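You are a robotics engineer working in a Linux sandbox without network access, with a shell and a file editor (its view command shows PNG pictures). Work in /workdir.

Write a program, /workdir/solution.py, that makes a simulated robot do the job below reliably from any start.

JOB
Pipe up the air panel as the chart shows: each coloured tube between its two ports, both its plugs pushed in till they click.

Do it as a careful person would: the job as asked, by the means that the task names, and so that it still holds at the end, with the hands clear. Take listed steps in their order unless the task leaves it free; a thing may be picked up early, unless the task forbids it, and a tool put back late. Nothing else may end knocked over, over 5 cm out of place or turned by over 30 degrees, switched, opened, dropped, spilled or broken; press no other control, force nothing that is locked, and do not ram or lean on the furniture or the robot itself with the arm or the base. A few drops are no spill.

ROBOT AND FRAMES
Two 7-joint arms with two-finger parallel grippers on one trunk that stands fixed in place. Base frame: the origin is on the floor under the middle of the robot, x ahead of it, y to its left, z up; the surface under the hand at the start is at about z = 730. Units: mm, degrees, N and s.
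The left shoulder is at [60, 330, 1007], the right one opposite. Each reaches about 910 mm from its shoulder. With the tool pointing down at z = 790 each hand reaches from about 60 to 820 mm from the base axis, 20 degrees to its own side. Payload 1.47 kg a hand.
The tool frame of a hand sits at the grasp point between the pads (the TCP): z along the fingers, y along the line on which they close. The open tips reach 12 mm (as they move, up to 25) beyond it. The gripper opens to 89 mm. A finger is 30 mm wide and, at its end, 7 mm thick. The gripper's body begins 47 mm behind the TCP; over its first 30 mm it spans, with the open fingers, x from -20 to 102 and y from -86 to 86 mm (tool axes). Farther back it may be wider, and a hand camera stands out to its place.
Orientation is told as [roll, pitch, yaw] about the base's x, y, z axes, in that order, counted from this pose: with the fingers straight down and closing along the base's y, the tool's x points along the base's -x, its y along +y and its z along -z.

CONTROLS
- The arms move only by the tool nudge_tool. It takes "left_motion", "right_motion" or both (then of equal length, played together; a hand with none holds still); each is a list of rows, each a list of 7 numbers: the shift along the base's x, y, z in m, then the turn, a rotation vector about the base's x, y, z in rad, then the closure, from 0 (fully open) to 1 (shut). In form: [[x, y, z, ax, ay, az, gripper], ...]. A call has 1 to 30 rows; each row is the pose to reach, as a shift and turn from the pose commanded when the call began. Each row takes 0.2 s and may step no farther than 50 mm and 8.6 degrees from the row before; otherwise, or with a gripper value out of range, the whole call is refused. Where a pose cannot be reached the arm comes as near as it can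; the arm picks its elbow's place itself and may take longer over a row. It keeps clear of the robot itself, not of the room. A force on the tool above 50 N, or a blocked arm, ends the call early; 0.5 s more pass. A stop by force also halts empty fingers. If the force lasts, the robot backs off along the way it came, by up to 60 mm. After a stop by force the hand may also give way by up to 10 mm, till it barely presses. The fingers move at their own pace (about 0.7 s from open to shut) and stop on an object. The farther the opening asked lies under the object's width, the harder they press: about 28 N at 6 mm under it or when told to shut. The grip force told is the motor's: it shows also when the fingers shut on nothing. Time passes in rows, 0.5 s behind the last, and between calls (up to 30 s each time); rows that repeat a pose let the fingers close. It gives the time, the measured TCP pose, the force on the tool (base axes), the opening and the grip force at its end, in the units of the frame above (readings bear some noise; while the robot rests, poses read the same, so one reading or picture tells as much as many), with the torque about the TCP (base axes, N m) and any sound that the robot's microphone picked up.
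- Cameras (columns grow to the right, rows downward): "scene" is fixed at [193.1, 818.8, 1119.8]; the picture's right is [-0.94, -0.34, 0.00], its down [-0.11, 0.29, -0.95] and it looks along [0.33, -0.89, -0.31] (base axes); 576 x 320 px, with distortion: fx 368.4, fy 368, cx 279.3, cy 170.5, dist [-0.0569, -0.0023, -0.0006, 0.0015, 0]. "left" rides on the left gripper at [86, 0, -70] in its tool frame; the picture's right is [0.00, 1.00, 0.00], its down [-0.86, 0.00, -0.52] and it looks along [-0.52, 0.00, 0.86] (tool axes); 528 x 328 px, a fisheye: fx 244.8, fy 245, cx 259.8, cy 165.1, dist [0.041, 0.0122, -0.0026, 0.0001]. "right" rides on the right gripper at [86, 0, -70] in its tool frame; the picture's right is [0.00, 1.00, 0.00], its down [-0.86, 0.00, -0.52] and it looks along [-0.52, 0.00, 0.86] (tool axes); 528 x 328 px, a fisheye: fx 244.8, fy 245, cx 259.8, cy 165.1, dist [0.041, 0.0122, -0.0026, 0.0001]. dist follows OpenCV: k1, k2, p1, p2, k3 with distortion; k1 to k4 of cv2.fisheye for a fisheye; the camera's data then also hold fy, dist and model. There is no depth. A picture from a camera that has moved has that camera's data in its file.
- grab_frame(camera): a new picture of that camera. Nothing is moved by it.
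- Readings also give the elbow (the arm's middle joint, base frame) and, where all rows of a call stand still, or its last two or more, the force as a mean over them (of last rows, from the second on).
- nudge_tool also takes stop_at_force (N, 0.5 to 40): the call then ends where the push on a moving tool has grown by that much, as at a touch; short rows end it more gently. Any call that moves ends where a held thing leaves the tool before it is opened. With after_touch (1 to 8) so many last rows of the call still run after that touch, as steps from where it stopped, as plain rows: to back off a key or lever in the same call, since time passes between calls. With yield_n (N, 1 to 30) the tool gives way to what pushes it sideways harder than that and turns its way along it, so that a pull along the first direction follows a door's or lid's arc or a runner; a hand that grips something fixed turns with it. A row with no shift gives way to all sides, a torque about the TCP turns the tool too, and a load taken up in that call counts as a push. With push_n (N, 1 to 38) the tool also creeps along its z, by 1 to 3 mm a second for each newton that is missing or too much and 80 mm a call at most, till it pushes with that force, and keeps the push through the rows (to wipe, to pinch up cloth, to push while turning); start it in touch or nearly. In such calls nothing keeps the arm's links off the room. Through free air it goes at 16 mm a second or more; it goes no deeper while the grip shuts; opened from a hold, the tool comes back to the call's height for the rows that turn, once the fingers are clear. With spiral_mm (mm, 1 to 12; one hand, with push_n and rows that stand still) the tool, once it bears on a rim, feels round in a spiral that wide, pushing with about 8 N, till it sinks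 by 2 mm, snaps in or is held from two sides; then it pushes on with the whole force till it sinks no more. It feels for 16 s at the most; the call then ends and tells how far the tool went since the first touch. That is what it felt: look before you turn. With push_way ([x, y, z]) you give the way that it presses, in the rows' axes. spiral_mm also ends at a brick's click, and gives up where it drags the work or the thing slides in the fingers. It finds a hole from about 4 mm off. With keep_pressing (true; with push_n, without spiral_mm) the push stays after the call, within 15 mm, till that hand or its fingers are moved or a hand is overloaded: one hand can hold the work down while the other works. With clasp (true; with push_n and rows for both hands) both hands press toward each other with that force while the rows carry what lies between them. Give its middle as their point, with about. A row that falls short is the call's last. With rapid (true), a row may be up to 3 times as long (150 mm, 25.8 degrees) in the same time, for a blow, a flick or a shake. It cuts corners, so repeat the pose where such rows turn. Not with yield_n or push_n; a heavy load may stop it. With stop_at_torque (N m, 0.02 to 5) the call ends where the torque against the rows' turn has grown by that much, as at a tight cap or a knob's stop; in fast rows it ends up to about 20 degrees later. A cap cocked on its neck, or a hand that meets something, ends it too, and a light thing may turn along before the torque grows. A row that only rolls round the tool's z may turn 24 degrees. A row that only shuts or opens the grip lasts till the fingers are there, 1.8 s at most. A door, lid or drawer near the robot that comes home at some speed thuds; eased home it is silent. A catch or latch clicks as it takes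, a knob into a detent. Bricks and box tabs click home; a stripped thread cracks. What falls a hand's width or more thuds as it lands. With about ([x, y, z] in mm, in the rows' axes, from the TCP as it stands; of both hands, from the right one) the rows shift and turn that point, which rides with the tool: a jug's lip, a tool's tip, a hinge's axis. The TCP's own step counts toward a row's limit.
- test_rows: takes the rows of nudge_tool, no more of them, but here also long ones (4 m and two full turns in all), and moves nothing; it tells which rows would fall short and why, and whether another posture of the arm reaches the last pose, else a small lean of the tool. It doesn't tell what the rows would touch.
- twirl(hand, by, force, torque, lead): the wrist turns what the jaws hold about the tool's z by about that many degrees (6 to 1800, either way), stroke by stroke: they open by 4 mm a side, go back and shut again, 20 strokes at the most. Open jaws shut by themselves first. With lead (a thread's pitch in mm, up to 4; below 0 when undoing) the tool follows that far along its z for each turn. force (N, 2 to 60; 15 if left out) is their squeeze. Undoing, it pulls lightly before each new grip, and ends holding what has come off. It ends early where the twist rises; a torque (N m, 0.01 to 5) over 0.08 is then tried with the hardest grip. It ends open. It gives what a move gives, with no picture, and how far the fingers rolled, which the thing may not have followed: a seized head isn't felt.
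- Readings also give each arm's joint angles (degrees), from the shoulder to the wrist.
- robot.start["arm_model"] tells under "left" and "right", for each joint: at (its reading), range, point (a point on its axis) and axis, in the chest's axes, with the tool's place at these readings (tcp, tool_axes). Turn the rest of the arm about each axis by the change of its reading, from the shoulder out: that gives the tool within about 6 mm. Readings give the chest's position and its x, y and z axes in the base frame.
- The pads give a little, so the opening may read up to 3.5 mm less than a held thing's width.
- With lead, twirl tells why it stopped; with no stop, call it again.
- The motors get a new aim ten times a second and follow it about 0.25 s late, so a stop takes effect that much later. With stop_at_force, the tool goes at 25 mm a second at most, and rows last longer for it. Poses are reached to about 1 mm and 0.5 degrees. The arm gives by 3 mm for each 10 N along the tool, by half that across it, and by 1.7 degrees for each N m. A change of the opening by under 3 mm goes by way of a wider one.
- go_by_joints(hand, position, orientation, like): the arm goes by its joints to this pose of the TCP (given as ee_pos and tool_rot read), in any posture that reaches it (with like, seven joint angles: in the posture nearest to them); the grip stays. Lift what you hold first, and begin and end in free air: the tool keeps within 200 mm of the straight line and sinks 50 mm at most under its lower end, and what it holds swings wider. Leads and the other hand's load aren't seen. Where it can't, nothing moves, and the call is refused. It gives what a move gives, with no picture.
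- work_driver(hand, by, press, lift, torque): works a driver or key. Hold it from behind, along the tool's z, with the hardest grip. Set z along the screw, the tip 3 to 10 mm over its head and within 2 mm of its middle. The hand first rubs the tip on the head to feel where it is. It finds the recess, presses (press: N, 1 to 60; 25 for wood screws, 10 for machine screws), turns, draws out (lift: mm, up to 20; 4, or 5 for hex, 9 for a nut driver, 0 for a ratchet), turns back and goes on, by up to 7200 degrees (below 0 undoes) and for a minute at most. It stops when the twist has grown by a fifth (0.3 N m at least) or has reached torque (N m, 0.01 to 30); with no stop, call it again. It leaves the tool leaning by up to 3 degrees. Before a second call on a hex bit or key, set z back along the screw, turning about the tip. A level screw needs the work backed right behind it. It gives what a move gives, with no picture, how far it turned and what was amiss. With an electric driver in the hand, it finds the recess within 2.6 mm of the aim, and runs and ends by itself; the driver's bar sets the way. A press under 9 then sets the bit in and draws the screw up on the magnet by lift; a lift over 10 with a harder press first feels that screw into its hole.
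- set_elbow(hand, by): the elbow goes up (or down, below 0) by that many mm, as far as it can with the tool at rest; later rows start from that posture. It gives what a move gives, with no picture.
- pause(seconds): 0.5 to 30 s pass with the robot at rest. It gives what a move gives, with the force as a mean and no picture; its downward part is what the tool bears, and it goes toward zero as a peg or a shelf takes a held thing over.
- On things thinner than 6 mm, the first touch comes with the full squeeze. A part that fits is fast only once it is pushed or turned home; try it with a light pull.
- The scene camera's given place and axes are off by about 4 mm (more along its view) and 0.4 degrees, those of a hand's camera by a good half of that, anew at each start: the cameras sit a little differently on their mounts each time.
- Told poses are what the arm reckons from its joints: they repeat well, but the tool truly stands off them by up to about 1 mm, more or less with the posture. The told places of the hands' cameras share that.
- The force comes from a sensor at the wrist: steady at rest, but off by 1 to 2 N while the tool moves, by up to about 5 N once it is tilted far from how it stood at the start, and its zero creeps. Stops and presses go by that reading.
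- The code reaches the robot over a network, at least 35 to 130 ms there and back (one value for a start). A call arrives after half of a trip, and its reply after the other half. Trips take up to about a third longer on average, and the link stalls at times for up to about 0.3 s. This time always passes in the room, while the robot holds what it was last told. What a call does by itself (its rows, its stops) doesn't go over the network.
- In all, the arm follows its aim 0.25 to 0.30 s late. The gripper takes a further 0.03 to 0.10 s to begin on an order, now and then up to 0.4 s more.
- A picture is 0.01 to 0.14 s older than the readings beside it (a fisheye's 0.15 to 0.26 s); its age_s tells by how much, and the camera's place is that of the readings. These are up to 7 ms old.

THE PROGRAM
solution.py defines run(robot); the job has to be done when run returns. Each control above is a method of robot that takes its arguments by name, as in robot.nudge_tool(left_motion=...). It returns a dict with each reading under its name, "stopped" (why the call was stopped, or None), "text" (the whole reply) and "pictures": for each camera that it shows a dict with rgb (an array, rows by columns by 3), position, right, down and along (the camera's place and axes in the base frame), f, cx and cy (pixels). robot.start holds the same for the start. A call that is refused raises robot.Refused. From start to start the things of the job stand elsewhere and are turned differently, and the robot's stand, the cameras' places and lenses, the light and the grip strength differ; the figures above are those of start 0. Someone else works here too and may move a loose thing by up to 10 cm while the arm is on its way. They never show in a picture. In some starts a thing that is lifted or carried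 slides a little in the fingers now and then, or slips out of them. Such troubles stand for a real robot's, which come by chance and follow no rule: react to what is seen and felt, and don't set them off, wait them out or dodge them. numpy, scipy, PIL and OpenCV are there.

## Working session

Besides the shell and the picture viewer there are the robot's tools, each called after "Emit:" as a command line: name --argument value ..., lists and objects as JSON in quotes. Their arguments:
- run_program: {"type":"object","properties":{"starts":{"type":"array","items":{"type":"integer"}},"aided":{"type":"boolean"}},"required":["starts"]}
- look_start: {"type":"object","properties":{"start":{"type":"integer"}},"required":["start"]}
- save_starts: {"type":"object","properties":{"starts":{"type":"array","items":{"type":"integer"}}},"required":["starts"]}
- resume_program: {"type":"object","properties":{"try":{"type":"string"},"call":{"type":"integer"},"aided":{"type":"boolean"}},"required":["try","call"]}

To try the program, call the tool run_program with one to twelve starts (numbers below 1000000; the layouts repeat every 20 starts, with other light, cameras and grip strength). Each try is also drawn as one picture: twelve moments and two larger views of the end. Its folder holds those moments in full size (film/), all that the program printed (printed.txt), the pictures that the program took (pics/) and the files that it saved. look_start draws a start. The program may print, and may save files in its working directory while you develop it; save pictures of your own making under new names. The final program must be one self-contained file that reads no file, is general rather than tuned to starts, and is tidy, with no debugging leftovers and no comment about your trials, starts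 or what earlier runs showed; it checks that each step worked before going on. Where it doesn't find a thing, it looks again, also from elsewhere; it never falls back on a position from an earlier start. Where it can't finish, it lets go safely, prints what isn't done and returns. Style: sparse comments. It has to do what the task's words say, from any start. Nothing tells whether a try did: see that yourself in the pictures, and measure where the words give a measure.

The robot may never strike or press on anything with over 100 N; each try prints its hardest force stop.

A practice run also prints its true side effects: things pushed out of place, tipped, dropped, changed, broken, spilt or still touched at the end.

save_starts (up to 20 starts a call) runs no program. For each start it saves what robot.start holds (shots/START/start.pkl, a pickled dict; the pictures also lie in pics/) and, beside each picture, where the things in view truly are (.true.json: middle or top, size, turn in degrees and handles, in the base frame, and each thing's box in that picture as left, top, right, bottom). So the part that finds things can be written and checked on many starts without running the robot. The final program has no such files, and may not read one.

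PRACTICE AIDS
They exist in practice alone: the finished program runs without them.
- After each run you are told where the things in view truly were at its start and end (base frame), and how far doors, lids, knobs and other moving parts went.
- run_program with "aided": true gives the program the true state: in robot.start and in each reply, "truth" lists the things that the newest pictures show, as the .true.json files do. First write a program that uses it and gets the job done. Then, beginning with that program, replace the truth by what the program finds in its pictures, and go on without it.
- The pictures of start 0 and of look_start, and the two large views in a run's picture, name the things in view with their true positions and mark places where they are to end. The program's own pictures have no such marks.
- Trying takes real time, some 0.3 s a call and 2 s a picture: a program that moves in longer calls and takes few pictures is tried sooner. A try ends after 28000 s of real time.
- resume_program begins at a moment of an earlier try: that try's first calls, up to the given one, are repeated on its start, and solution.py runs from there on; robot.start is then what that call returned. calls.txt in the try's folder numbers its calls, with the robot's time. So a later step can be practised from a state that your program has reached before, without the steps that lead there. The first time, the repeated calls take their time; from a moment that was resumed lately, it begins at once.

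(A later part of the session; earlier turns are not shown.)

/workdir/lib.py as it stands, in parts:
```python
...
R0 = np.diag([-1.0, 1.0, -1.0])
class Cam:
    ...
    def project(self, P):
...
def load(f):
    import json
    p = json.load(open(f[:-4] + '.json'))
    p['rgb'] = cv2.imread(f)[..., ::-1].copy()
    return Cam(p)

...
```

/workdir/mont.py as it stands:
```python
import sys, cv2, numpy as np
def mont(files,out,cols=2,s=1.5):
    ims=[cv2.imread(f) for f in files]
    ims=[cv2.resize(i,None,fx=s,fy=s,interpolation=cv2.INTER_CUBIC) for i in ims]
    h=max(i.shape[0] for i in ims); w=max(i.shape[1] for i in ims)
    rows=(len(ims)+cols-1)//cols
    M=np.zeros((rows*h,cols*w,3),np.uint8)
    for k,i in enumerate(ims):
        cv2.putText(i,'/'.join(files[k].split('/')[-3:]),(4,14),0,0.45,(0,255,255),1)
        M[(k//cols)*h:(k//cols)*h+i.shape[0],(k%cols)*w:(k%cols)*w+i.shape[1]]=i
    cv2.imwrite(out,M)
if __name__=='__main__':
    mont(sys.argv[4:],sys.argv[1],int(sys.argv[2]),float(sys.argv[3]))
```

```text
[450, 200, 757] [0, 0, -90] {'stopped': None, 'text': 'every row is in reach', 'every row is in reach': '', 'truth': [{'name': 'blue air tube', 'centre': [443.0, 143.0, 734.0], 'corners': [[558.0, 128.0, 736.0], [531.0, 214.0, 736.0], [364.0, 159.0, 734.0], [375.0, 99.0, 735.0]], 'top_z': 737.0}, {'name': 'blue plug', 'centre': [552.0, 221.0, 736.0], 'size': [13.0, 13.0, 48.0], 'yaw': -72.0, 'tilt': 90, 'foot_top_z': [729.0, 744.0]}, {'name': 'blue plug', 'centre': [579.0, 134.0, 736.0], 'size': [13.0, 13.0, 48.0], 'yaw': -73.0, 'tilt': 90, 'foot_top_z': [730.0, 743.0]}, {'name': 'red air tube', 'centre': [460.0, -88.0, 733.0], 'corners': [[573.0, -107.0, 736.0], [420.0, -18.0, 732.0], [380.0, -72.0, 732.0], [524.0, -183.0, 736.0]], 'top_z': 737.0}, {'name':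 'red plug', 'centre': [591.0, -119.0, 736.0], 'size': [13.0, 13.0, 48.0], 'yaw': -123.0, 'tilt': 90, 'foot_top_z': [730.0, 743.0]}, {'name': 'red plug', 'centre': [543.0, -195.0, 736.0], 'size': [13.0, 13.0, 48.0], 'yaw': -123.0, 'tilt': 90, 'foot_top_z': [730.0, 743.0]}, {'name': 'yellow air tube', 'centre': [439.0, 442.0, 733.0], 'corners': [[552.0, 463.0, 736.0], [503.0, 538.0, 736.0], [360.0, 424.0, 732.0], [392.0, 377.0, 732.0]], 'top_z': 737.0}, {'name': 'yellow plug', 'centre': [521.0, 550.0, 736.0], 'size': [13.0, 13.0, 48.0], 'yaw': -57.0, 'tilt': 90, 'foot_top_z': [730.0, 743.0]}, {'name': 'yellow plug', 'centre': [570.0, 475.0, 736.0], 'size': [13.0, 13.0, 48.0], 'yaw': -57.0, 'tilt': 90, 'foot_top_z': [730.0, 743.0]}, {'name': 'green air tube', 'centre': [408.0, 298.0, 733.0], 'corners': [[520.0, 275.0, 736.0], [502.0, 363.0, 736.0], [335.0, 323.0, 732.0], [347.0, 251.0, 732.0]], 'top_z': 737.0}, {'name': 'green plug', 'centre': [523.0, 368.0, 736.0], 'size': [13.0, 13.0, 48.0], 'yaw': -79.0, 'tilt': 90, 'foot_top_z': [730.0, 743.0]}, {'name': 'green plug', 'centre': [541.0, 279.0, 736.0], 'size': [13.0, 13.0, 48.0], 'yaw': -79.0, 'tilt': 90, 'foot_top_z': [730.0, 743.0]}, {'name': 'black air tube', 'centre': [407.0, 61.0, 734.0], 'corners': [[519.0, 85.0, 737.0], [349.0, 112.0, 732.0], [333.0, 41.0, 732.0], [501.0, -4.0, 736.0]], 'top_z': 737.0}, {'name': 'black plug', 'centre': [541.0, 80.0, 737.0], 'size': [13.0, 13.0, 48.0], 'yaw': -102.0, 'tilt': 90, 'foot_top_z': [729.0, 744.0]}, {'name': 'black plug', 'centre': [523.0, -9.0, 736.0], 'size': [13.0, 13.0, 48.0], 'yaw': -103.0, 'tilt': 90, 'foot_top_z': [730.0, 743.0]}], 'pictures': {}}

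start 9: the program ran to its end; ended at 6 s after 13 calls; force stops 0; side effects: none; picture: runs/005_start9/film.png
truly, at the start (base frame, mm): blue air tube middle [388.0, -21.0, 733.0]; blue plug middle [476.0, 81.0, 736.0], turned -60.0 degrees; blue plug middle [521.0, 3.0, 736.0], turned -60.0 degrees; red air tube middle [288.0, -262.0, 732.0]; red plug middle [412.0, -208.0, 736.0], turned -86.0 degrees; red plug middle [418.0, -298.0, 736.0], turned -86.0 degrees; yellow air tube middle [356.0, 333.0, 734.0]; yellow plug middle [478.0, 376.0, 736.0], turned -91.0 degrees; yellow plug middle [489.0, 289.0, 736.0], turned -92.0 degrees; green air tube middle [323.0, 276.0, 734.0]; green plug middle [449.0, 249.0, 737.0], turned -126.0 degrees; green plug middle [409.0, 162.0, 736.0], turned -123.0 degrees; black air tube middle [399.0, -131.0, 733.0]; black plug middle [507.0, -51.0, 736.0], turned -73.0 degrees; black plug middle [534.0, -137.0, 736.0], turned -73.0 degrees
truly, at the end (base frame, mm): blue air tube middle [388.0, -21.0, 733.0]; blue plug middle [476.0, 81.0, 736.0], turned -60.0 degrees; blue plug middle [521.0, 3.0, 736.0], turned -60.0 degrees; red air tube middle [288.0, -262.0, 732.0]; red plug middle [412.0, -208.0, 736.0], turned -86.0 degrees; red plug middle [418.0, -298.0, 736.0], turned -86.0 degrees; yellow air tube middle [356.0, 333.0, 734.0]; yellow plug middle [478.0, 376.0, 736.0], turned -91.0 degrees; yellow plug middle [489.0, 289.0, 736.0], turned -92.0 degrees; green air tube middle [323.0, 276.0, 734.0]; green plug middle [449.0, 249.0, 737.0], turned -126.0 degrees; green plug middle [409.0, 162.0, 736.0], turned -123.0 degrees; black air tube middle [399.0, -131.0, 733.0]; black plug middle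 [507.0, -51.0, 736.0], turned -73.0 degrees; black plug middle [534.0, -137.0, 736.0], turned -73.0 degrees; tube chart middle [808.0, 143.0, 863.0], turned -91.0 degrees
ose)', 'truth': [{'name': 'blue air tube', 'centre': [388.0, -21.0, 733.0], 'corners': [[502.0, -8.0, 736.0], [457.0, 70.0, 736.0], [307.0, -29.0, 732.0], [337.0, -82.0, 732.0]], 'top_z': 737.0}, {'name': 'blue plug', 'centre': [476.0, 81.0, 736.0], 'size': [13.0, 13.0, 48.0], 'yaw': -60.0, 'tilt': 90, 'foot_top_z': [730.0, 743.0]}, {'name': 'blue plug', 'centre': [521.0, 3.0, 736.0], 'size': [13.0, 13.0, 48.0], 'yaw': -60.0, 'tilt': 90, 'foot_top_z': [730.0, 743.0]}, {'name': 'red air tube', 'centre': [288.0, -262.0, 732.0], 'corners': [[396.0, -299.0, 736.0], [390.0, -210.0, 736.0], [211.0, -233.0, 730.0], [217.0, -299.0, 730.0]], 'top_z': 737.0}, {'name': 'red plug', 'centre': [412.0, -208.0, 736.0], 'size': [13.0, 13.0, 48.0], 'yaw': -86.0, 'tilt': 90, 'foot_top_z': [730.0, 743.0]}, {'name': 'red plug', 'centre': [418.0, -298.0, 736.0], 'size': [13.0, 13.0, 48.0], 'yaw': -86.0, 'tilt': 90, 'foot_top_z': [730.0, 743.0]}, {'name': 'yellow air tube', 'centre': [356.0, 333.0, 734.0], 'corners': [[467.0, 290.0, 736.0], [456.0, 376.0, 736.0], [276.0, 357.0, 734.0], [277.0, 308.0, 735.0]], 'top_z': 737.0}, {'name': 'yellow plug', 'centre': [478.0, 376.0, 736.0], 'size': [13.0, 13.0, 48.0], 'yaw': -91.0, 'tilt': 90, 'foot_top_z': [729.0, 744.0]}, {'name': 'yellow plug', 'centre': [489.0, 289.0, 736.0], 'size': [13.0, 13.0, 48.0], 'yaw': -92.0, 'tilt': 90, 'foot_top_z': [730.0, 743.0]}, {'name': 'green air tube', 'centre': [323.0, 276.0, 734.0], 'corners': [[431.0, 262.0, 737.0], [283.0, 347.0, 732.0], [249.0, 290.0, 732.0], [391.0, 174.0, 736.0]], 'top_z': 737.0}, {'name': 'green plug', 'centre': [449.0, 249.0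, 737.0], 'size': [13.0, 13.0, 48.0], 'yaw': -126.0, 'tilt': 89, 'foot_top_z': [730.0, 744.0]}, {'name': 'green plug', 'centre': [409.0, 162.0, 736.0], 'size': [13.0, 13.0, 48.0], 'yaw': -123.0, 'tilt': 90, 'foot_top_z': [730.0, 743.0]}, {'name': 'black air tube', 'centre': [399.0, -131.0, 733.0], 'corners': [[513.0, -144.0, 736.0], [486.0, -57.0, 736.0], [324.0, -114.0, 732.0], [343.0, -184.0, 732.0]], 'top_z': 737.0}, {'name': 'black plug', 'centre': [507.0, -51.0, 736.0], 'size': [13.0, 13.0, 48.0], 'yaw': -73.0, 'tilt': 90, 'foot_top_z': [730.0, 743.0]}, {'name': 'black plug', 'centre': [534.0, -137.0, 736.0], 'size': [13.0, 13.0, 48.0], 'yaw': -73.0, 'tilt': 90, 'foot_top_z': [730.0, 743.0]}, {'name': 'tube chart', 'centre': [808.0, 143.0, 863.0], 'size': [420.0, 193.0, 265.0], 'yaw': -91.0, 'tilt': 0, 'foot_top_z': [730.0, 995.0]}], 'pictures': {}}

start 10: the program ran to its end; ended at 7 s after 13 calls; force stops 0; side effects: none; picture: runs/005_start10/film.png
truly, at the start (base frame, mm): blue air tube middle [334.0, 22.0, 733.0]; blue plug middle [448.0, 91.0, 736.0], turned -83.0 degrees; blue plug middle [469.0, 3.0, 736.0], turned -79.0 degrees; red air tube middle [265.0, -154.0, 733.0]; red plug middle [385.0, -91.0, 736.0], turned -81.0 degrees; red plug middle [398.0, -180.0, 736.0], turned -81.0 degrees; yellow air tube middle [351.0, 560.0, 733.0]; yellow plug middle [485.0, 544.0, 736.0], turned -116.0 degrees; yellow plug middle [445.0, 463.0, 736.0], turned -116.0 degrees; green air tube middle [341.0, 362.0, 733.0]; green plug middle [476.0, 364.0, 736.0], turned -108.0 degrees; green plug middle [447.0, 279.0, 736.0], turned -108.0 degrees; black air tube middle [262.0, 6.0, 733.0]; black plug middle [389.0, 52.0, 736.0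], turned -90.0 degrees; black plug middle [389.0, -38.0, 736.0], turned -90.0 degrees; tube chart middle [784.0, 161.0, 863.0], turned -97.0 degrees
truly, at the end (base frame, mm): blue air tube middle [334.0, 22.0, 733.0]; blue plug middle [448.0, 91.0, 736.0], turned -83.0 degrees; blue plug middle [469.0, 3.0, 736.0], turned -79.0 degrees; red air tube middle [265.0, -154.0, 733.0]; red plug middle [385.0, -91.0, 736.0], turned -81.0 degrees; red plug middle [398.0, -180.0, 736.0], turned -81.0 degrees; yellow air tube middle [351.0, 560.0, 733.0]; yellow plug middle [485.0, 544.0, 736.0], turned -116.0 degrees; yellow plug middle [445.0, 463.0, 736.0], turned -116.0 degrees; green air tube middle [341.0, 362.0, 733.0]; green plug middle [476.0, 364.0, 736.0], turned -108.0 degrees; green plug middle [447.0, 279.0, 736.0], turned -108.0 degrees; black air tube middle [262.0, 6.0, 733.0]; black plug middle [389.0, 52.0, 736.0], turned -90.0 degrees; black plug middle [389.0, -38.0, 736.0], turned -90.0 degrees; tube chart middle [784.0, 161.0, 863.0], turned -97.0 degrees
 is in reach': '', 'truth': [{'name': 'blue air tube', 'centre': [334.0, 22.0, 733.0], 'corners': [[447.0, -1.0, 736.0], [426.0, 89.0, 736.0], [257.0, 41.0, 732.0], [268.0, -23.0, 732.0]], 'top_z': 737.0}, {'name': 'blue plug', 'centre': [448.0, 91.0, 736.0], 'size': [13.0, 13.0, 48.0], 'yaw': -83.0, 'tilt': 90, 'foot_top_z': [730.0, 743.0]}, {'name': 'blue plug', 'centre': [469.0, 3.0, 736.0], 'size': [13.0, 13.0, 48.0], 'yaw': -79.0, 'tilt': 90, 'foot_top_z': [730.0, 743.0]}, {'name': 'red air tube', 'centre': [265.0, -154.0, 733.0], 'corners': [[376.0, -183.0, 736.0], [363.0, -95.0, 736.0], [189.0, -128.0, 732.0], [198.0, -197.0, 732.0]], 'top_z': 737.0}, {'name': 'red plug', 'centre': [385.0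, -91.0, 736.0], 'size': [13.0, 13.0, 48.0], 'yaw': -81.0, 'tilt': 90, 'foot_top_z': [730.0, 743.0]}, {'name': 'red plug', 'centre': [398.0, -180.0, 736.0], 'size': [13.0, 13.0, 48.0], 'yaw': -81.0, 'tilt': 90, 'foot_top_z': [730.0, 743.0]}, {'name': 'yellow air tube', 'centre': [351.0, 560.0, 733.0], 'corners': [[465.0, 553.0, 736.0], [295.0, 619.0, 732.0], [268.0, 572.0, 732.0], [425.0, 473.0, 736.0]], 'top_z': 737.0}, {'name': 'yellow plug', 'centre': [485.0, 544.0, 736.0], 'size': [13.0, 13.0, 48.0], 'yaw': -116.0, 'tilt': 90, 'foot_top_z': [730.0, 743.0]}, {'name': 'yellow plug', 'centre': [445.0, 463.0, 736.0], 'size': [13.0, 13.0, 48.0], 'yaw': -116.0, 'tilt': 90, 'foot_top_z': [730.0, 743.0]}, {'name': 'green air tube', 'centre': [341.0, 362.0, 733.0], 'corners': [[455.0, 371.0, 736.0], [290.0, 420.0, 732.0], [265.0, 351.0, 732.0], [427.0, 286.0, 736.0]], 'top_z': 737.0}, {'name': 'green plug', 'centre': [476.0, 364.0, 736.0], 'size': [13.0, 13.0, 48.0], 'yaw': -108.0, 'tilt': 90, 'foot_top_z': [730.0, 743.0]}, {'name': 'green plug', 'centre': [447.0, 279.0, 736.0], 'size': [13.0, 13.0, 48.0], 'yaw': -108.0, 'tilt': 90, 'foot_top_z': [730.0, 743.0]}, {'name': 'black air tube', 'centre': [262.0, 6.0, 733.0], 'corners': [[367.0, -38.0, 736.0], [367.0, 53.0, 736.0], [195.0, 45.0, 732.0], [193.0, -28.0, 732.0]], 'top_z': 737.0}, {'name': 'black plug', 'centre': [389.0, 52.0, 736.0], 'size': [13.0, 13.0, 48.0], 'yaw': -90.0, 'tilt': 90, 'foot_top_z': [730.0, 743.0]}, {'name': 'black plug', 'centre': [389.0, -38.0, 736.0], 'size': [13.0, 13.0, 48.0], 'yaw': -90.0, 'tilt': 90, 'foot_top_z': [730.0, 743.0]}, {'name': 'tube chart', 'centre': [784.0, 161.0, 863.0], 'size': [420.0, 193.0, 265.0], 'yaw': -97.0, 'tilt': 0, 'foot_top_z': [730.0, 995.0]}], 'pictures': {}}

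start 11: the program ran to its end; ended at 8 s after 13 calls; force stops 0; side effects: none; picture: runs/005_start11/film.png
truly, at the start (base frame, mm): blue air tube middle [358.0, -100.0, 734.0]; blue plug middle [468.0, -22.0, 736.0], turned -74.0 degrees; blue plug middle [492.0, -109.0, 736.0], turned -76.0 degrees; red air tube middle [306.0, -169.0, 735.0]; red plug middle [425.0, -105.0, 736.0], turned -81.0 degrees; red plug middle [440.0, -194.0, 736.0], turned -81.0 degrees; yellow air tube middle [398.0, 283.0, 733.0]; yellow plug middle [530.0, 311.0, 736.0], turned -98.0 degrees; yellow plug middle [519.0, 221.0, 736.0], turned -98.0 degrees; green air tube middle [299.0, 187.0, 733.0]; green plug middle [431.0, 214.0, 736.0], turned -98.0 degrees; green plug middle [419.0, 125.0, 736.0], turned -98.0 degrees; black air tube middle [352.0, -93.0, 735.0]; black plug middle [488.0, -68.0, 736.0], turned -99.0 degrees; black plug middle [466.0, -159.0, 736.0], turned -97.0 degrees
truly, at the end (base frame, mm): blue air tube middle [358.0, -100.0, 734.0]; blue plug middle [468.0, -22.0, 736.0], turned -74.0 degrees; blue plug middle [492.0, -109.0, 736.0], turned -76.0 degrees; red air tube middle [306.0, -169.0, 735.0]; red plug middle [425.0, -105.0, 736.0], turned -81.0 degrees; red plug middle [440.0, -194.0, 736.0], turned -81.0 degrees; yellow air tube middle [398.0, 283.0, 733.0]; yellow plug middle [530.0, 311.0, 736.0], turned -98.0 degrees; yellow plug middle [519.0, 221.0, 736.0], turned -98.0 degrees; green air tube middle [299.0, 187.0, 733.0]; green plug middle [431.0, 214.0, 736.0], turned -98.0 degrees; green plug middle [419.0, 125.0, 736.0], turned -98.0 degrees; black air tube middle [352.0, -93.0, 735.0]; black plug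 middle [488.0, -68.0, 736.0], turned -99.0 degrees; black plug middle [466.0, -159.0, 736.0], turned -97.0 degrees; tube chart middle [831.0, 7.0, 863.0], turned -85.0 degrees
)', 'truth': [{'name': 'blue air tube', 'centre': [358.0, -100.0, 734.0], 'corners': [[471.0, -115.0, 736.0], [447.0, -28.0, 736.0], [277.0, -89.0, 732.0], [293.0, -148.0, 732.0]], 'top_z': 737.0}, {'name': 'blue plug', 'centre': [468.0, -22.0, 736.0], 'size': [13.0, 13.0, 48.0], 'yaw': -74.0, 'tilt': 90, 'foot_top_z': [730.0, 743.0]}, {'name': 'blue plug', 'centre': [492.0, -109.0, 736.0], 'size': [13.0, 13.0, 48.0], 'yaw': -76.0, 'tilt': 90, 'foot_top_z': [730.0, 743.0]}, {'name': 'red air tube', 'centre': [306.0, -169.0, 735.0], 'corners': [[418.0, -197.0, 736.0], [403.0, -108.0, 736.0], [229.0, -143.0, 737.0], [236.0, -209.0, 732.0]], 'top_z': 738.0}, {'name': 'red plug', 'centre': [425.0, -105.0, 736.0], 'size': [13.0, 13.0, 48.0], 'yaw': -81.0, 'tilt': 90, 'foot_top_z': [729.0, 744.0]}, {'name': 'red plug', 'centre': [440.0, -194.0, 736.0], 'size': [13.0, 13.0, 48.0], 'yaw': -81.0, 'tilt': 90, 'foot_top_z': [730.0, 743.0]}, {'name': 'yellow air tube', 'centre': [398.0, 283.0, 733.0], 'corners': [[509.0, 314.0, 736.0], [327.0, 321.0, 732.0], [316.0, 268.0, 732.0], [497.0, 224.0, 736.0]], 'top_z': 737.0}, {'name': 'yellow plug', 'centre': [530.0, 311.0, 736.0], 'size': [13.0, 13.0, 48.0], 'yaw': -98.0, 'tilt': 90, 'foot_top_z': [730.0, 743.0]}, {'name': 'yellow plug', 'centre': [519.0, 221.0, 736.0], 'size': [13.0, 13.0, 48.0], 'yaw': -98.0, 'tilt': 90, 'foot_top_z': [730.0, 743.0]}, {'name': 'green air tube', 'centre': [299.0, 187.0, 733.0], 'corners': [[409.0, 217.0, 736.0], [239.0, 235.0, 732.0], [226.0, 163.0, 731.0], [397.0, 128.0, 736.0]], 'top_z': 737.0}, {'name': 'green plug', 'centre':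 [431.0, 214.0, 736.0], 'size': [13.0, 13.0, 48.0], 'yaw': -98.0, 'tilt': 90, 'foot_top_z': [730.0, 743.0]}, {'name': 'green plug', 'centre': [419.0, 125.0, 736.0], 'size': [13.0, 13.0, 48.0], 'yaw': -98.0, 'tilt': 90, 'foot_top_z': [730.0, 743.0]}, {'name': 'black air tube', 'centre': [352.0, -93.0, 735.0], 'corners': [[467.0, -64.0, 736.0], [292.0, -46.0, 734.0], [279.0, -118.0, 735.0], [445.0, -157.0, 736.0]], 'top_z': 737.0}, {'name': 'black plug', 'centre': [488.0, -68.0, 736.0], 'size': [13.0, 13.0, 48.0], 'yaw': -99.0, 'tilt': 90, 'foot_top_z': [729.0, 744.0]}, {'name': 'black plug', 'centre': [466.0, -159.0, 736.0], 'size': [13.0, 13.0, 48.0], 'yaw': -97.0, 'tilt': 90, 'foot_top_z': [729.0, 744.0]}, {'name': 'tube chart', 'centre': [831.0, 7.0, 863.0], 'size': [420.0, 193.0, 265.0], 'yaw': -85.0, 'tilt': 0, 'foot_top_z': [730.0, 995.0]}], 'pictures': {}}

start 12: the program ran to its end; ended at 7 s after 13 calls; force stops 0; side effects: none; picture: runs/005_start12/film.png
truly, at the start (base frame, mm): blue air tube middle [298.0, -7.0, 733.0]; blue plug middle [434.0, -7.0, 736.0], turned -104.0 degrees; blue plug middle [403.0, -91.0, 736.0], turned -111.0 degrees; red air tube middle [351.0, -418.0, 733.0]; red plug middle [469.0, -352.0, 736.0], turned -80.0 degrees; red plug middle [484.0, -441.0, 736.0], turned -80.0 degrees; yellow air tube middle [331.0, 310.0, 733.0]; yellow plug middle [464.0, 290.0, 736.0], turned -118.0 degrees; yellow plug middle [422.0, 210.0, 736.0], turned -118.0 degrees; green air tube middle [278.0, 69.0, 735.0]; green plug middle [389.0, 146.0, 736.0], turned -74.0 degrees; green plug middle [412.0, 60.0, 736.0], turned -77.0 degrees; black air tube middle [337.0, -205.0, 733.0]; black plug middle [454.0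, -139.0, 736.0], turned -80.0 degrees; black plug middle [470.0, -228.0, 736.0], turned -80.0 degrees; tube chart middle [776.0, 8.0, 863.0], turned -80.0 degrees
truly, at the end (base frame, mm): blue air tube middle [298.0, -7.0, 733.0]; blue plug middle [434.0, -7.0, 736.0], turned -104.0 degrees; blue plug middle [403.0, -91.0, 736.0], turned -111.0 degrees; red air tube middle [351.0, -418.0, 733.0]; red plug middle [469.0, -352.0, 736.0], turned -80.0 degrees; red plug middle [484.0, -441.0, 736.0], turned -80.0 degrees; yellow air tube middle [331.0, 310.0, 733.0]; yellow plug middle [464.0, 290.0, 736.0], turned -118.0 degrees; yellow plug middle [422.0, 210.0, 736.0], turned -118.0 degrees; green air tube middle [278.0, 69.0, 735.0]; green plug middle [389.0, 146.0, 736.0], turned -74.0 degrees; green plug middle [412.0, 60.0, 736.0], turned -77.0 degrees; black air tube middle [337.0, -205.0, 733.0]; black plug middle [454.0, -139.0, 736.0], turned -80.0 degrees; black plug middle [470.0, -228.0, 736.0], turned -80.0 degrees; tube chart middle [776.0, 8.0, 863.0], turned -80.0 degrees
t pose)', 'truth': [{'name': 'blue air tube', 'centre': [298.0, -7.0, 733.0], 'corners': [[413.0, -2.0, 736.0], [240.0, 49.0, 732.0], [218.0, -8.0, 732.0], [383.0, -84.0, 736.0]], 'top_z': 737.0}, {'name': 'blue plug', 'centre': [434.0, -7.0, 736.0], 'size': [13.0, 13.0, 48.0], 'yaw': -104.0, 'tilt': 90, 'foot_top_z': [730.0, 743.0]}, {'name': 'blue plug', 'centre': [403.0, -91.0, 736.0], 'size': [13.0, 13.0, 48.0], 'yaw': -111.0, 'tilt': 90, 'foot_top_z': [730.0, 743.0]}, {'name': 'red air tube', 'centre': [351.0, -418.0, 733.0], 'corners': [[462.0, -445.0, 736.0], [447.0, -356.0, 736.0], [274.0, -392.0, 732.0], [280.0, -459.0, 732.0]], 'top_z': 737.0}, {'name': 'red plug', 'centre':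 [469.0, -352.0, 736.0], 'size': [13.0, 13.0, 48.0], 'yaw': -80.0, 'tilt': 90, 'foot_top_z': [730.0, 743.0]}, {'name': 'red plug', 'centre': [484.0, -441.0, 736.0], 'size': [13.0, 13.0, 48.0], 'yaw': -80.0, 'tilt': 90, 'foot_top_z': [730.0, 743.0]}, {'name': 'yellow air tube', 'centre': [331.0, 310.0, 733.0], 'corners': [[445.0, 300.0, 736.0], [277.0, 371.0, 732.0], [249.0, 325.0, 732.0], [402.0, 220.0, 736.0]], 'top_z': 737.0}, {'name': 'yellow plug', 'centre': [464.0, 290.0, 736.0], 'size': [13.0, 13.0, 48.0], 'yaw': -118.0, 'tilt': 90, 'foot_top_z': [730.0, 743.0]}, {'name': 'yellow plug', 'centre': [422.0, 210.0, 736.0], 'size': [13.0, 13.0, 48.0], 'yaw': -118.0, 'tilt': 90, 'foot_top_z': [730.0, 743.0]}, {'name': 'green air tube', 'centre': [278.0, 69.0, 735.0], 'corners': [[391.0, 54.0, 736.0], [368.0, 140.0, 736.0], [202.0, 84.0, 732.0], [221.0, 17.0, 736.0]], 'top_z': 737.0}, {'name': 'green plug', 'centre': [389.0, 146.0, 736.0], 'size': [13.0, 13.0, 48.0], 'yaw': -74.0, 'tilt': 90, 'foot_top_z': [730.0, 743.0]}, {'name': 'green plug', 'centre': [412.0, 60.0, 736.0], 'size': [13.0, 13.0, 48.0], 'yaw': -77.0, 'tilt': 90, 'foot_top_z': [729.0, 744.0]}, {'name': 'black air tube', 'centre': [337.0, -205.0, 733.0], 'corners': [[448.0, -232.0, 736.0], [432.0, -143.0, 736.0], [265.0, -178.0, 732.0], [275.0, -251.0, 732.0]], 'top_z': 737.0}, {'name': 'black plug', 'centre': [454.0, -139.0, 736.0], 'size': [13.0, 13.0, 48.0], 'yaw': -80.0, 'tilt': 90, 'foot_top_z': [730.0, 743.0]}, {'name': 'black plug', 'centre': [470.0, -228.0, 736.0], 'size': [13.0, 13.0, 48.0], 'yaw': -80.0, 'tilt': 90, 'foot_top_z': [730.0, 743.0]}, {'name': 'tube chart', 'centre': [776.0, 8.0, 863.0], 'size': [420.0, 193.0, 265.0], 'yaw': -80.0, 'tilt': 0, 'foot_top_z': [730.0, 995.0]}], 'pictures':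 {}}
```

```bash
cd /workdir; for s in 1 2; do sed "s/'truth.*//" runs/005_start$s/printed.txt | cut -c1-420; done; python3 mont.py v/a.png 3 1.2 runs/005_start{2,8}/pics/0{0[1-9],[1-9]?}_*.png
```

```text
[399.7, 280.3, 949.4] [0.0, -15.1, 0.1] [-40.6, -50.6, 45.5, 153.4, 42.1, 57.0, 156.4] [399.9, -150.8, 949.8] [0.0, -15.0, 0.0] [3.8, -27.4, 26.4, 147.8, 6.6, 43.9, -155.4] ([], {})
[470.4, 279.9, 1000.5] [0.1, 20.0, -0.2] [-105.1, -16.6, 102.7, 103.5, 14.4, 93.3, 173.3] [470.7, -150.0, 1000.4] [0.0, 20.0, 0.0] [0.0, 11.1, 22.1, 97.1, 3.3, 91.1, -158.1] ([], {})
[400.3, 149.4, 850.2] [-0.1, -20.2, 10.0] [-43.7, -66.6, 82.0, 151.1, 73.2, 53.2, 175.5] [399.6, -249.6, 849.8] [0.0, -20.1, -9.7] [-5.3, -22.9, 24.6, 166.8, -0.9, 16.4, -150.5] ([], {})
[680, 560, 795] [0, 0, 0] {'stopped': None, 'text': 'every row is in reach', 'every row is in reach': '', 
[600, 500, 757] [0, 0, -30] {'stopped': None, 'text': 'every row is in reach', 'every row is in reach': '', 
[650, -100, 795] [0, 0, 0] {'stopped': None, 'text': 'left hand would fall short: row 5, 6, 7, 8, 9 (row 5: joint 7 at its end (1 is at the shoulder); short by 29.0 mm and 2.0 degrees; no clear posture reaches the last pose from here; it does with the tool turned by [-11.0, -11.0, 0.0] degrees about the base axes)', 'left hand would fall short': 'row 5, 6, 7, 8, 9 (row 5: joint 7 at its end (1 is at the shoulder); sh
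[450, 200, 757] [0, 0, -90] {'stopped': None, 'text': 'every row is in reach', 'every row is in reach': '', 
[399.7, 279.8, 949.7] [0.0, -14.9, -0.2] [30.1, -37.4, -19.7, 155.2, -20.6, 47.4, -155.2] [399.5, -149.9, 950.3] [-0.1, -14.9, -0.2] [58.4, -26.9, -25.3, 146.6, -26.7, 48.5, -129.4] ([], {})
[470.2, 280.3, 999.8] [0.0, 20.0, 0.0] [17.2, 4.9, -11.9, 104.0, 2.8, 91.2, -175.3] [470.1, -149.9, 1000.2] [-0.1, 20.1, 0.0] [58.0, 13.9, -43.0, 96.6, 14.2, 93.1, -167.5] ([], {})
[399.9, 149.7, 850.2] [0.2, -19.8, 10.2] [18.4, -12.2, 12.8, 156.1, -27.3, 23.3, -114.6] [399.8, -250.3, 849.9] [0.2, -19.8, -10.1] [42.7, -23.3, -32.6, 163.3, -49.2, 25.4, -116.5] ([], {})
[680, 560, 795] [0, 0, 0] {'stopped': None, 'text': 'every row is in reach', 'every row is in reach': '', 
[600, 500, 757] [0, 0, -30] {'stopped': None, 'text': 'left hand would fall short: row 10, 11 (row 10: joint 7 at its end (1 is at the shoulder); short by 7.0 mm and 1.0 degrees; another posture of the arm reaches the last pose)', 'left hand would fall short': 'row 10, 11 (row 10: joint 7 at its end (1 is at the shoulder); short by 7.0 mm and 1.0 degrees; another posture of the arm reaches the last pose)', 
[650, -100, 795] [0, 0, 0] {'stopped': None, 'text': 'left hand would fall short: row 9 (row 9: the arm is stretched; short by 6.0 mm and 0.0 degrees; no clear posture reaches the last pose from here; it does with the tool turned by [-11.0, -11.0, 0.0] degrees about the base axes)', 'left hand would fall short': 'row 9 (row 9: the arm is stretched; short by 6.0 mm and 0.0 degrees; no clear posture reaches the last po
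[450, 200, 757] [0, 0, -90] {'stopped': None, 'text': 'left hand would fall short: row 11, 12, 13 (row 11: joint 7 at its end (1 is at the shoulder); short by 6.0 mm and 6.0 degrees; another posture of the arm reaches the last pose)', 'left hand would fall short': 'row 11, 12, 13 (row 11: joint 7 at its end (1 is at the shoulder); short by 6.0 mm and 6.0 degrees; another posture of the arm reaches the last pose)', 
```

View /workdir/v/a.png

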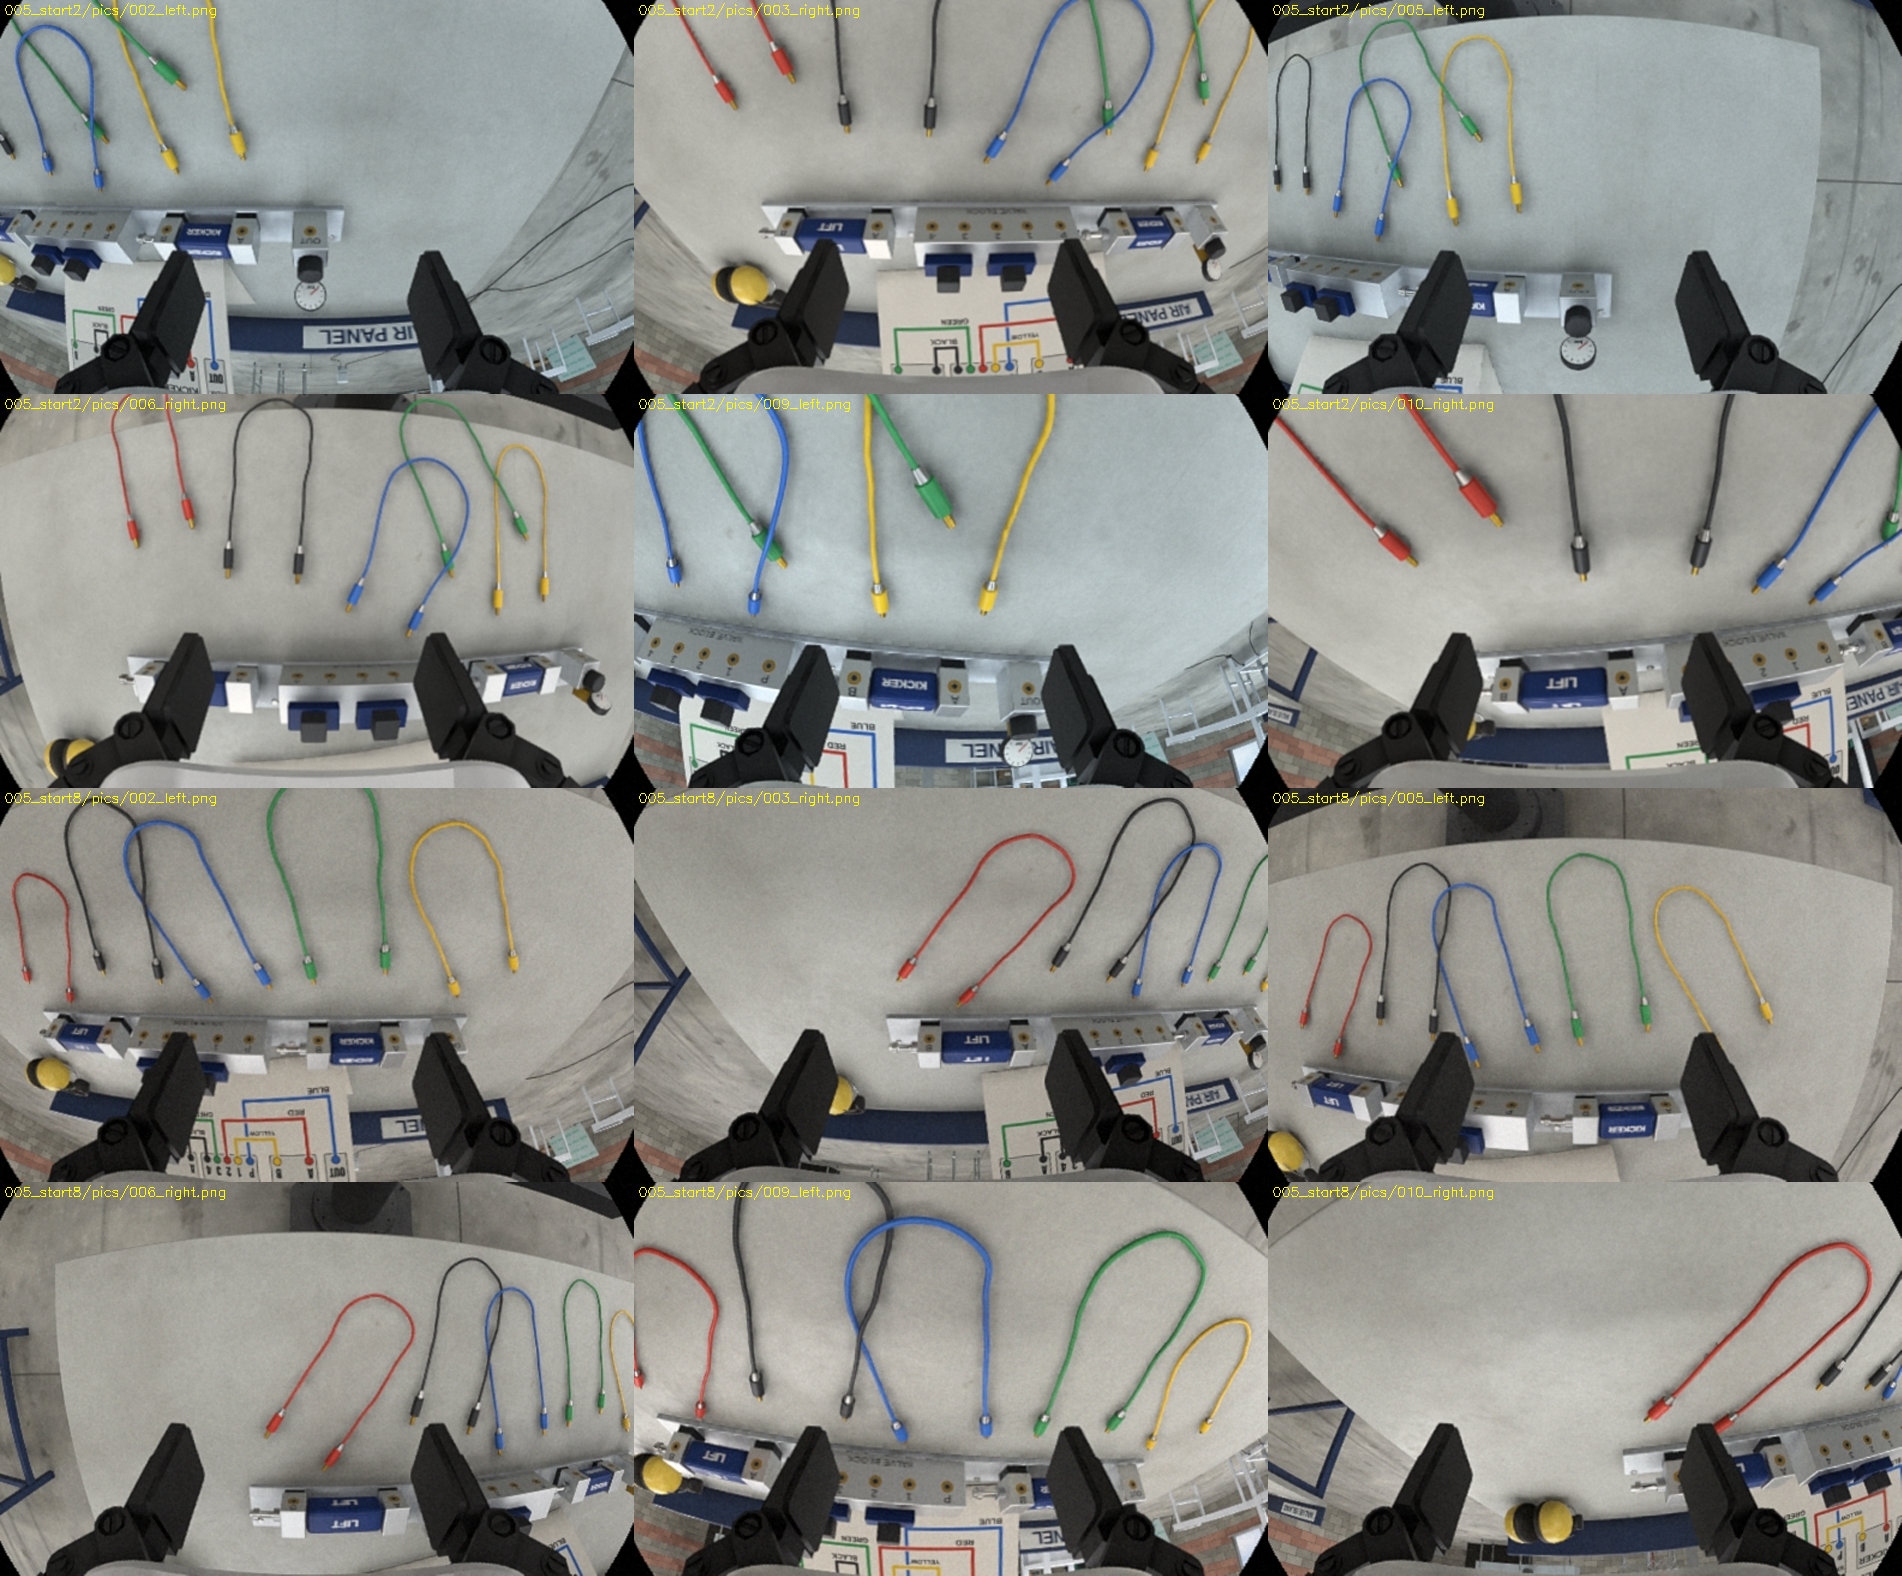

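```bash
cd /workdir; cat > t4.py <<'E'
from lib import *
import glob,json
RC=np.array([[0,1,0],[-0.8562,0,-0.5166],[-0.5166,0,0.8562]])
out=[]
for s,h in ((2,'left'),(2,'right'),(8,'left')):
    fs=sorted(glob.glob(f'runs/005_start{s}/pics/*_{h}.png'))
    cams=[load(f) for f in fs]
    mx=np.max([c.rgb for c in cams],0)
    c=cams[2]; c.pos=np.array([86.,0,-70]); c.R=RC
    S=4
    im=cv2.resize((255*(mx[...,::-1]/255.)**.5).astype(np.uint8)[190:,60:470],None,fx=S,fy=S,interpolation=cv2.INTER_CUBIC)
    for sg in (1,-1):
        for a,b in (([-15,44.4,12],[-15,44.4,-30]),([-15,44.4,12],[15,44.4,12]),([15,44.4,12],[15,44.4,-30]),([15,44.4,12],[15,51.4,12]),([15,51.4,12],[15,51.4,-3])):
            P=np.linspace(a,b,12)*[1,sg,1]
            for u,v in c.project(P): cv2.circle(im,(int((u-60+.5)*S),int((v-190+.5)*S)),1,(0,0,255),-1)
    out.append(im)
cv2.imwrite('v/a.png',np.vstack(out))
import pickle
for s in range(4):
    d=pickle.load(open(f'shots/{s}/start.pkl','rb'))
    for h in('left','right'):
        R=Rot.from_euler('xyz',d[h+'_tool_rot'],degrees=True).as_matrix()@R0
        c=Cam(d['pictures'][h]); print(np.round((c.pos-d[h+'_ee_pos'])@R,2),np.round(c.R@R,4).ravel(),c.c,c.f)
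E
python3 t4.py
```

```text
[ 86.48  -1.3  -69.95] [-1.000e-03  1.000e+00  1.200e-03 -8.565e-01 -2.000e-04 -5.161e-01
 -5.161e-01 -1.600e-03  8.565e-01] [259.8 165.1] [244.8 245. ]
[ 85.     0.48 -69.8 ] [-1.000e-04  1.000e+00  1.000e-03 -8.564e-01  4.000e-04 -5.163e-01
 -5.163e-01 -8.000e-04  8.564e-01] [259.8 165.1] [244.8 245. ]
[ 86.8   1.4 -70.3] [ 6.000e-04  1.000e+00  3.000e-04 -8.560e-01  6.000e-04 -5.171e-01
 -5.171e-01  1.000e-04  8.560e-01] [259.8 165.1] [244.8 245. ]
[ 85.02  -0.47 -69.75] [ 1.700e-03  1.000e+00 -6.000e-04 -8.554e-01  1.200e-03 -5.179e-01
 -5.179e-01  1.500e-03  8.554e-01] [259.8 165.1] [244.8 245. ]
[ 86.7   0.8 -70. ] [ 4.000e-04  1.000e+00  9.000e-04 -8.566e-01  8.000e-04 -5.161e-01
 -5.161e-01 -6.000e-04  8.566e-01] [259.8 165.1] [244.8 245. ]
[ 85.   -0.4 -69.9] [-1.000e-04  1.000e+00  1.200e-03 -8.561e-01  5.000e-04 -5.169e-01
 -5.169e-01 -1.100e-03  8.561e-01] [259.8 165.1] [244.8 245. ]
[ 84.7   0.9 -70. ] [-2.000e-04  1.000e+00  3.000e-04 -8.559e-01  0.000e+00 -5.172e-01
 -5.172e-01 -4.000e-04  8.559e-01] [259.8 165.1] [244.8 245. ]
[ 85.88  -0.3  -69.85] [-5.000e-04  1.000e+00  1.000e-04 -8.564e-01 -3.000e-04 -5.165e-01
 -5.165e-01 -4.000e-04  8.564e-01] [259.8 165.1] [244.8 245. ]
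```

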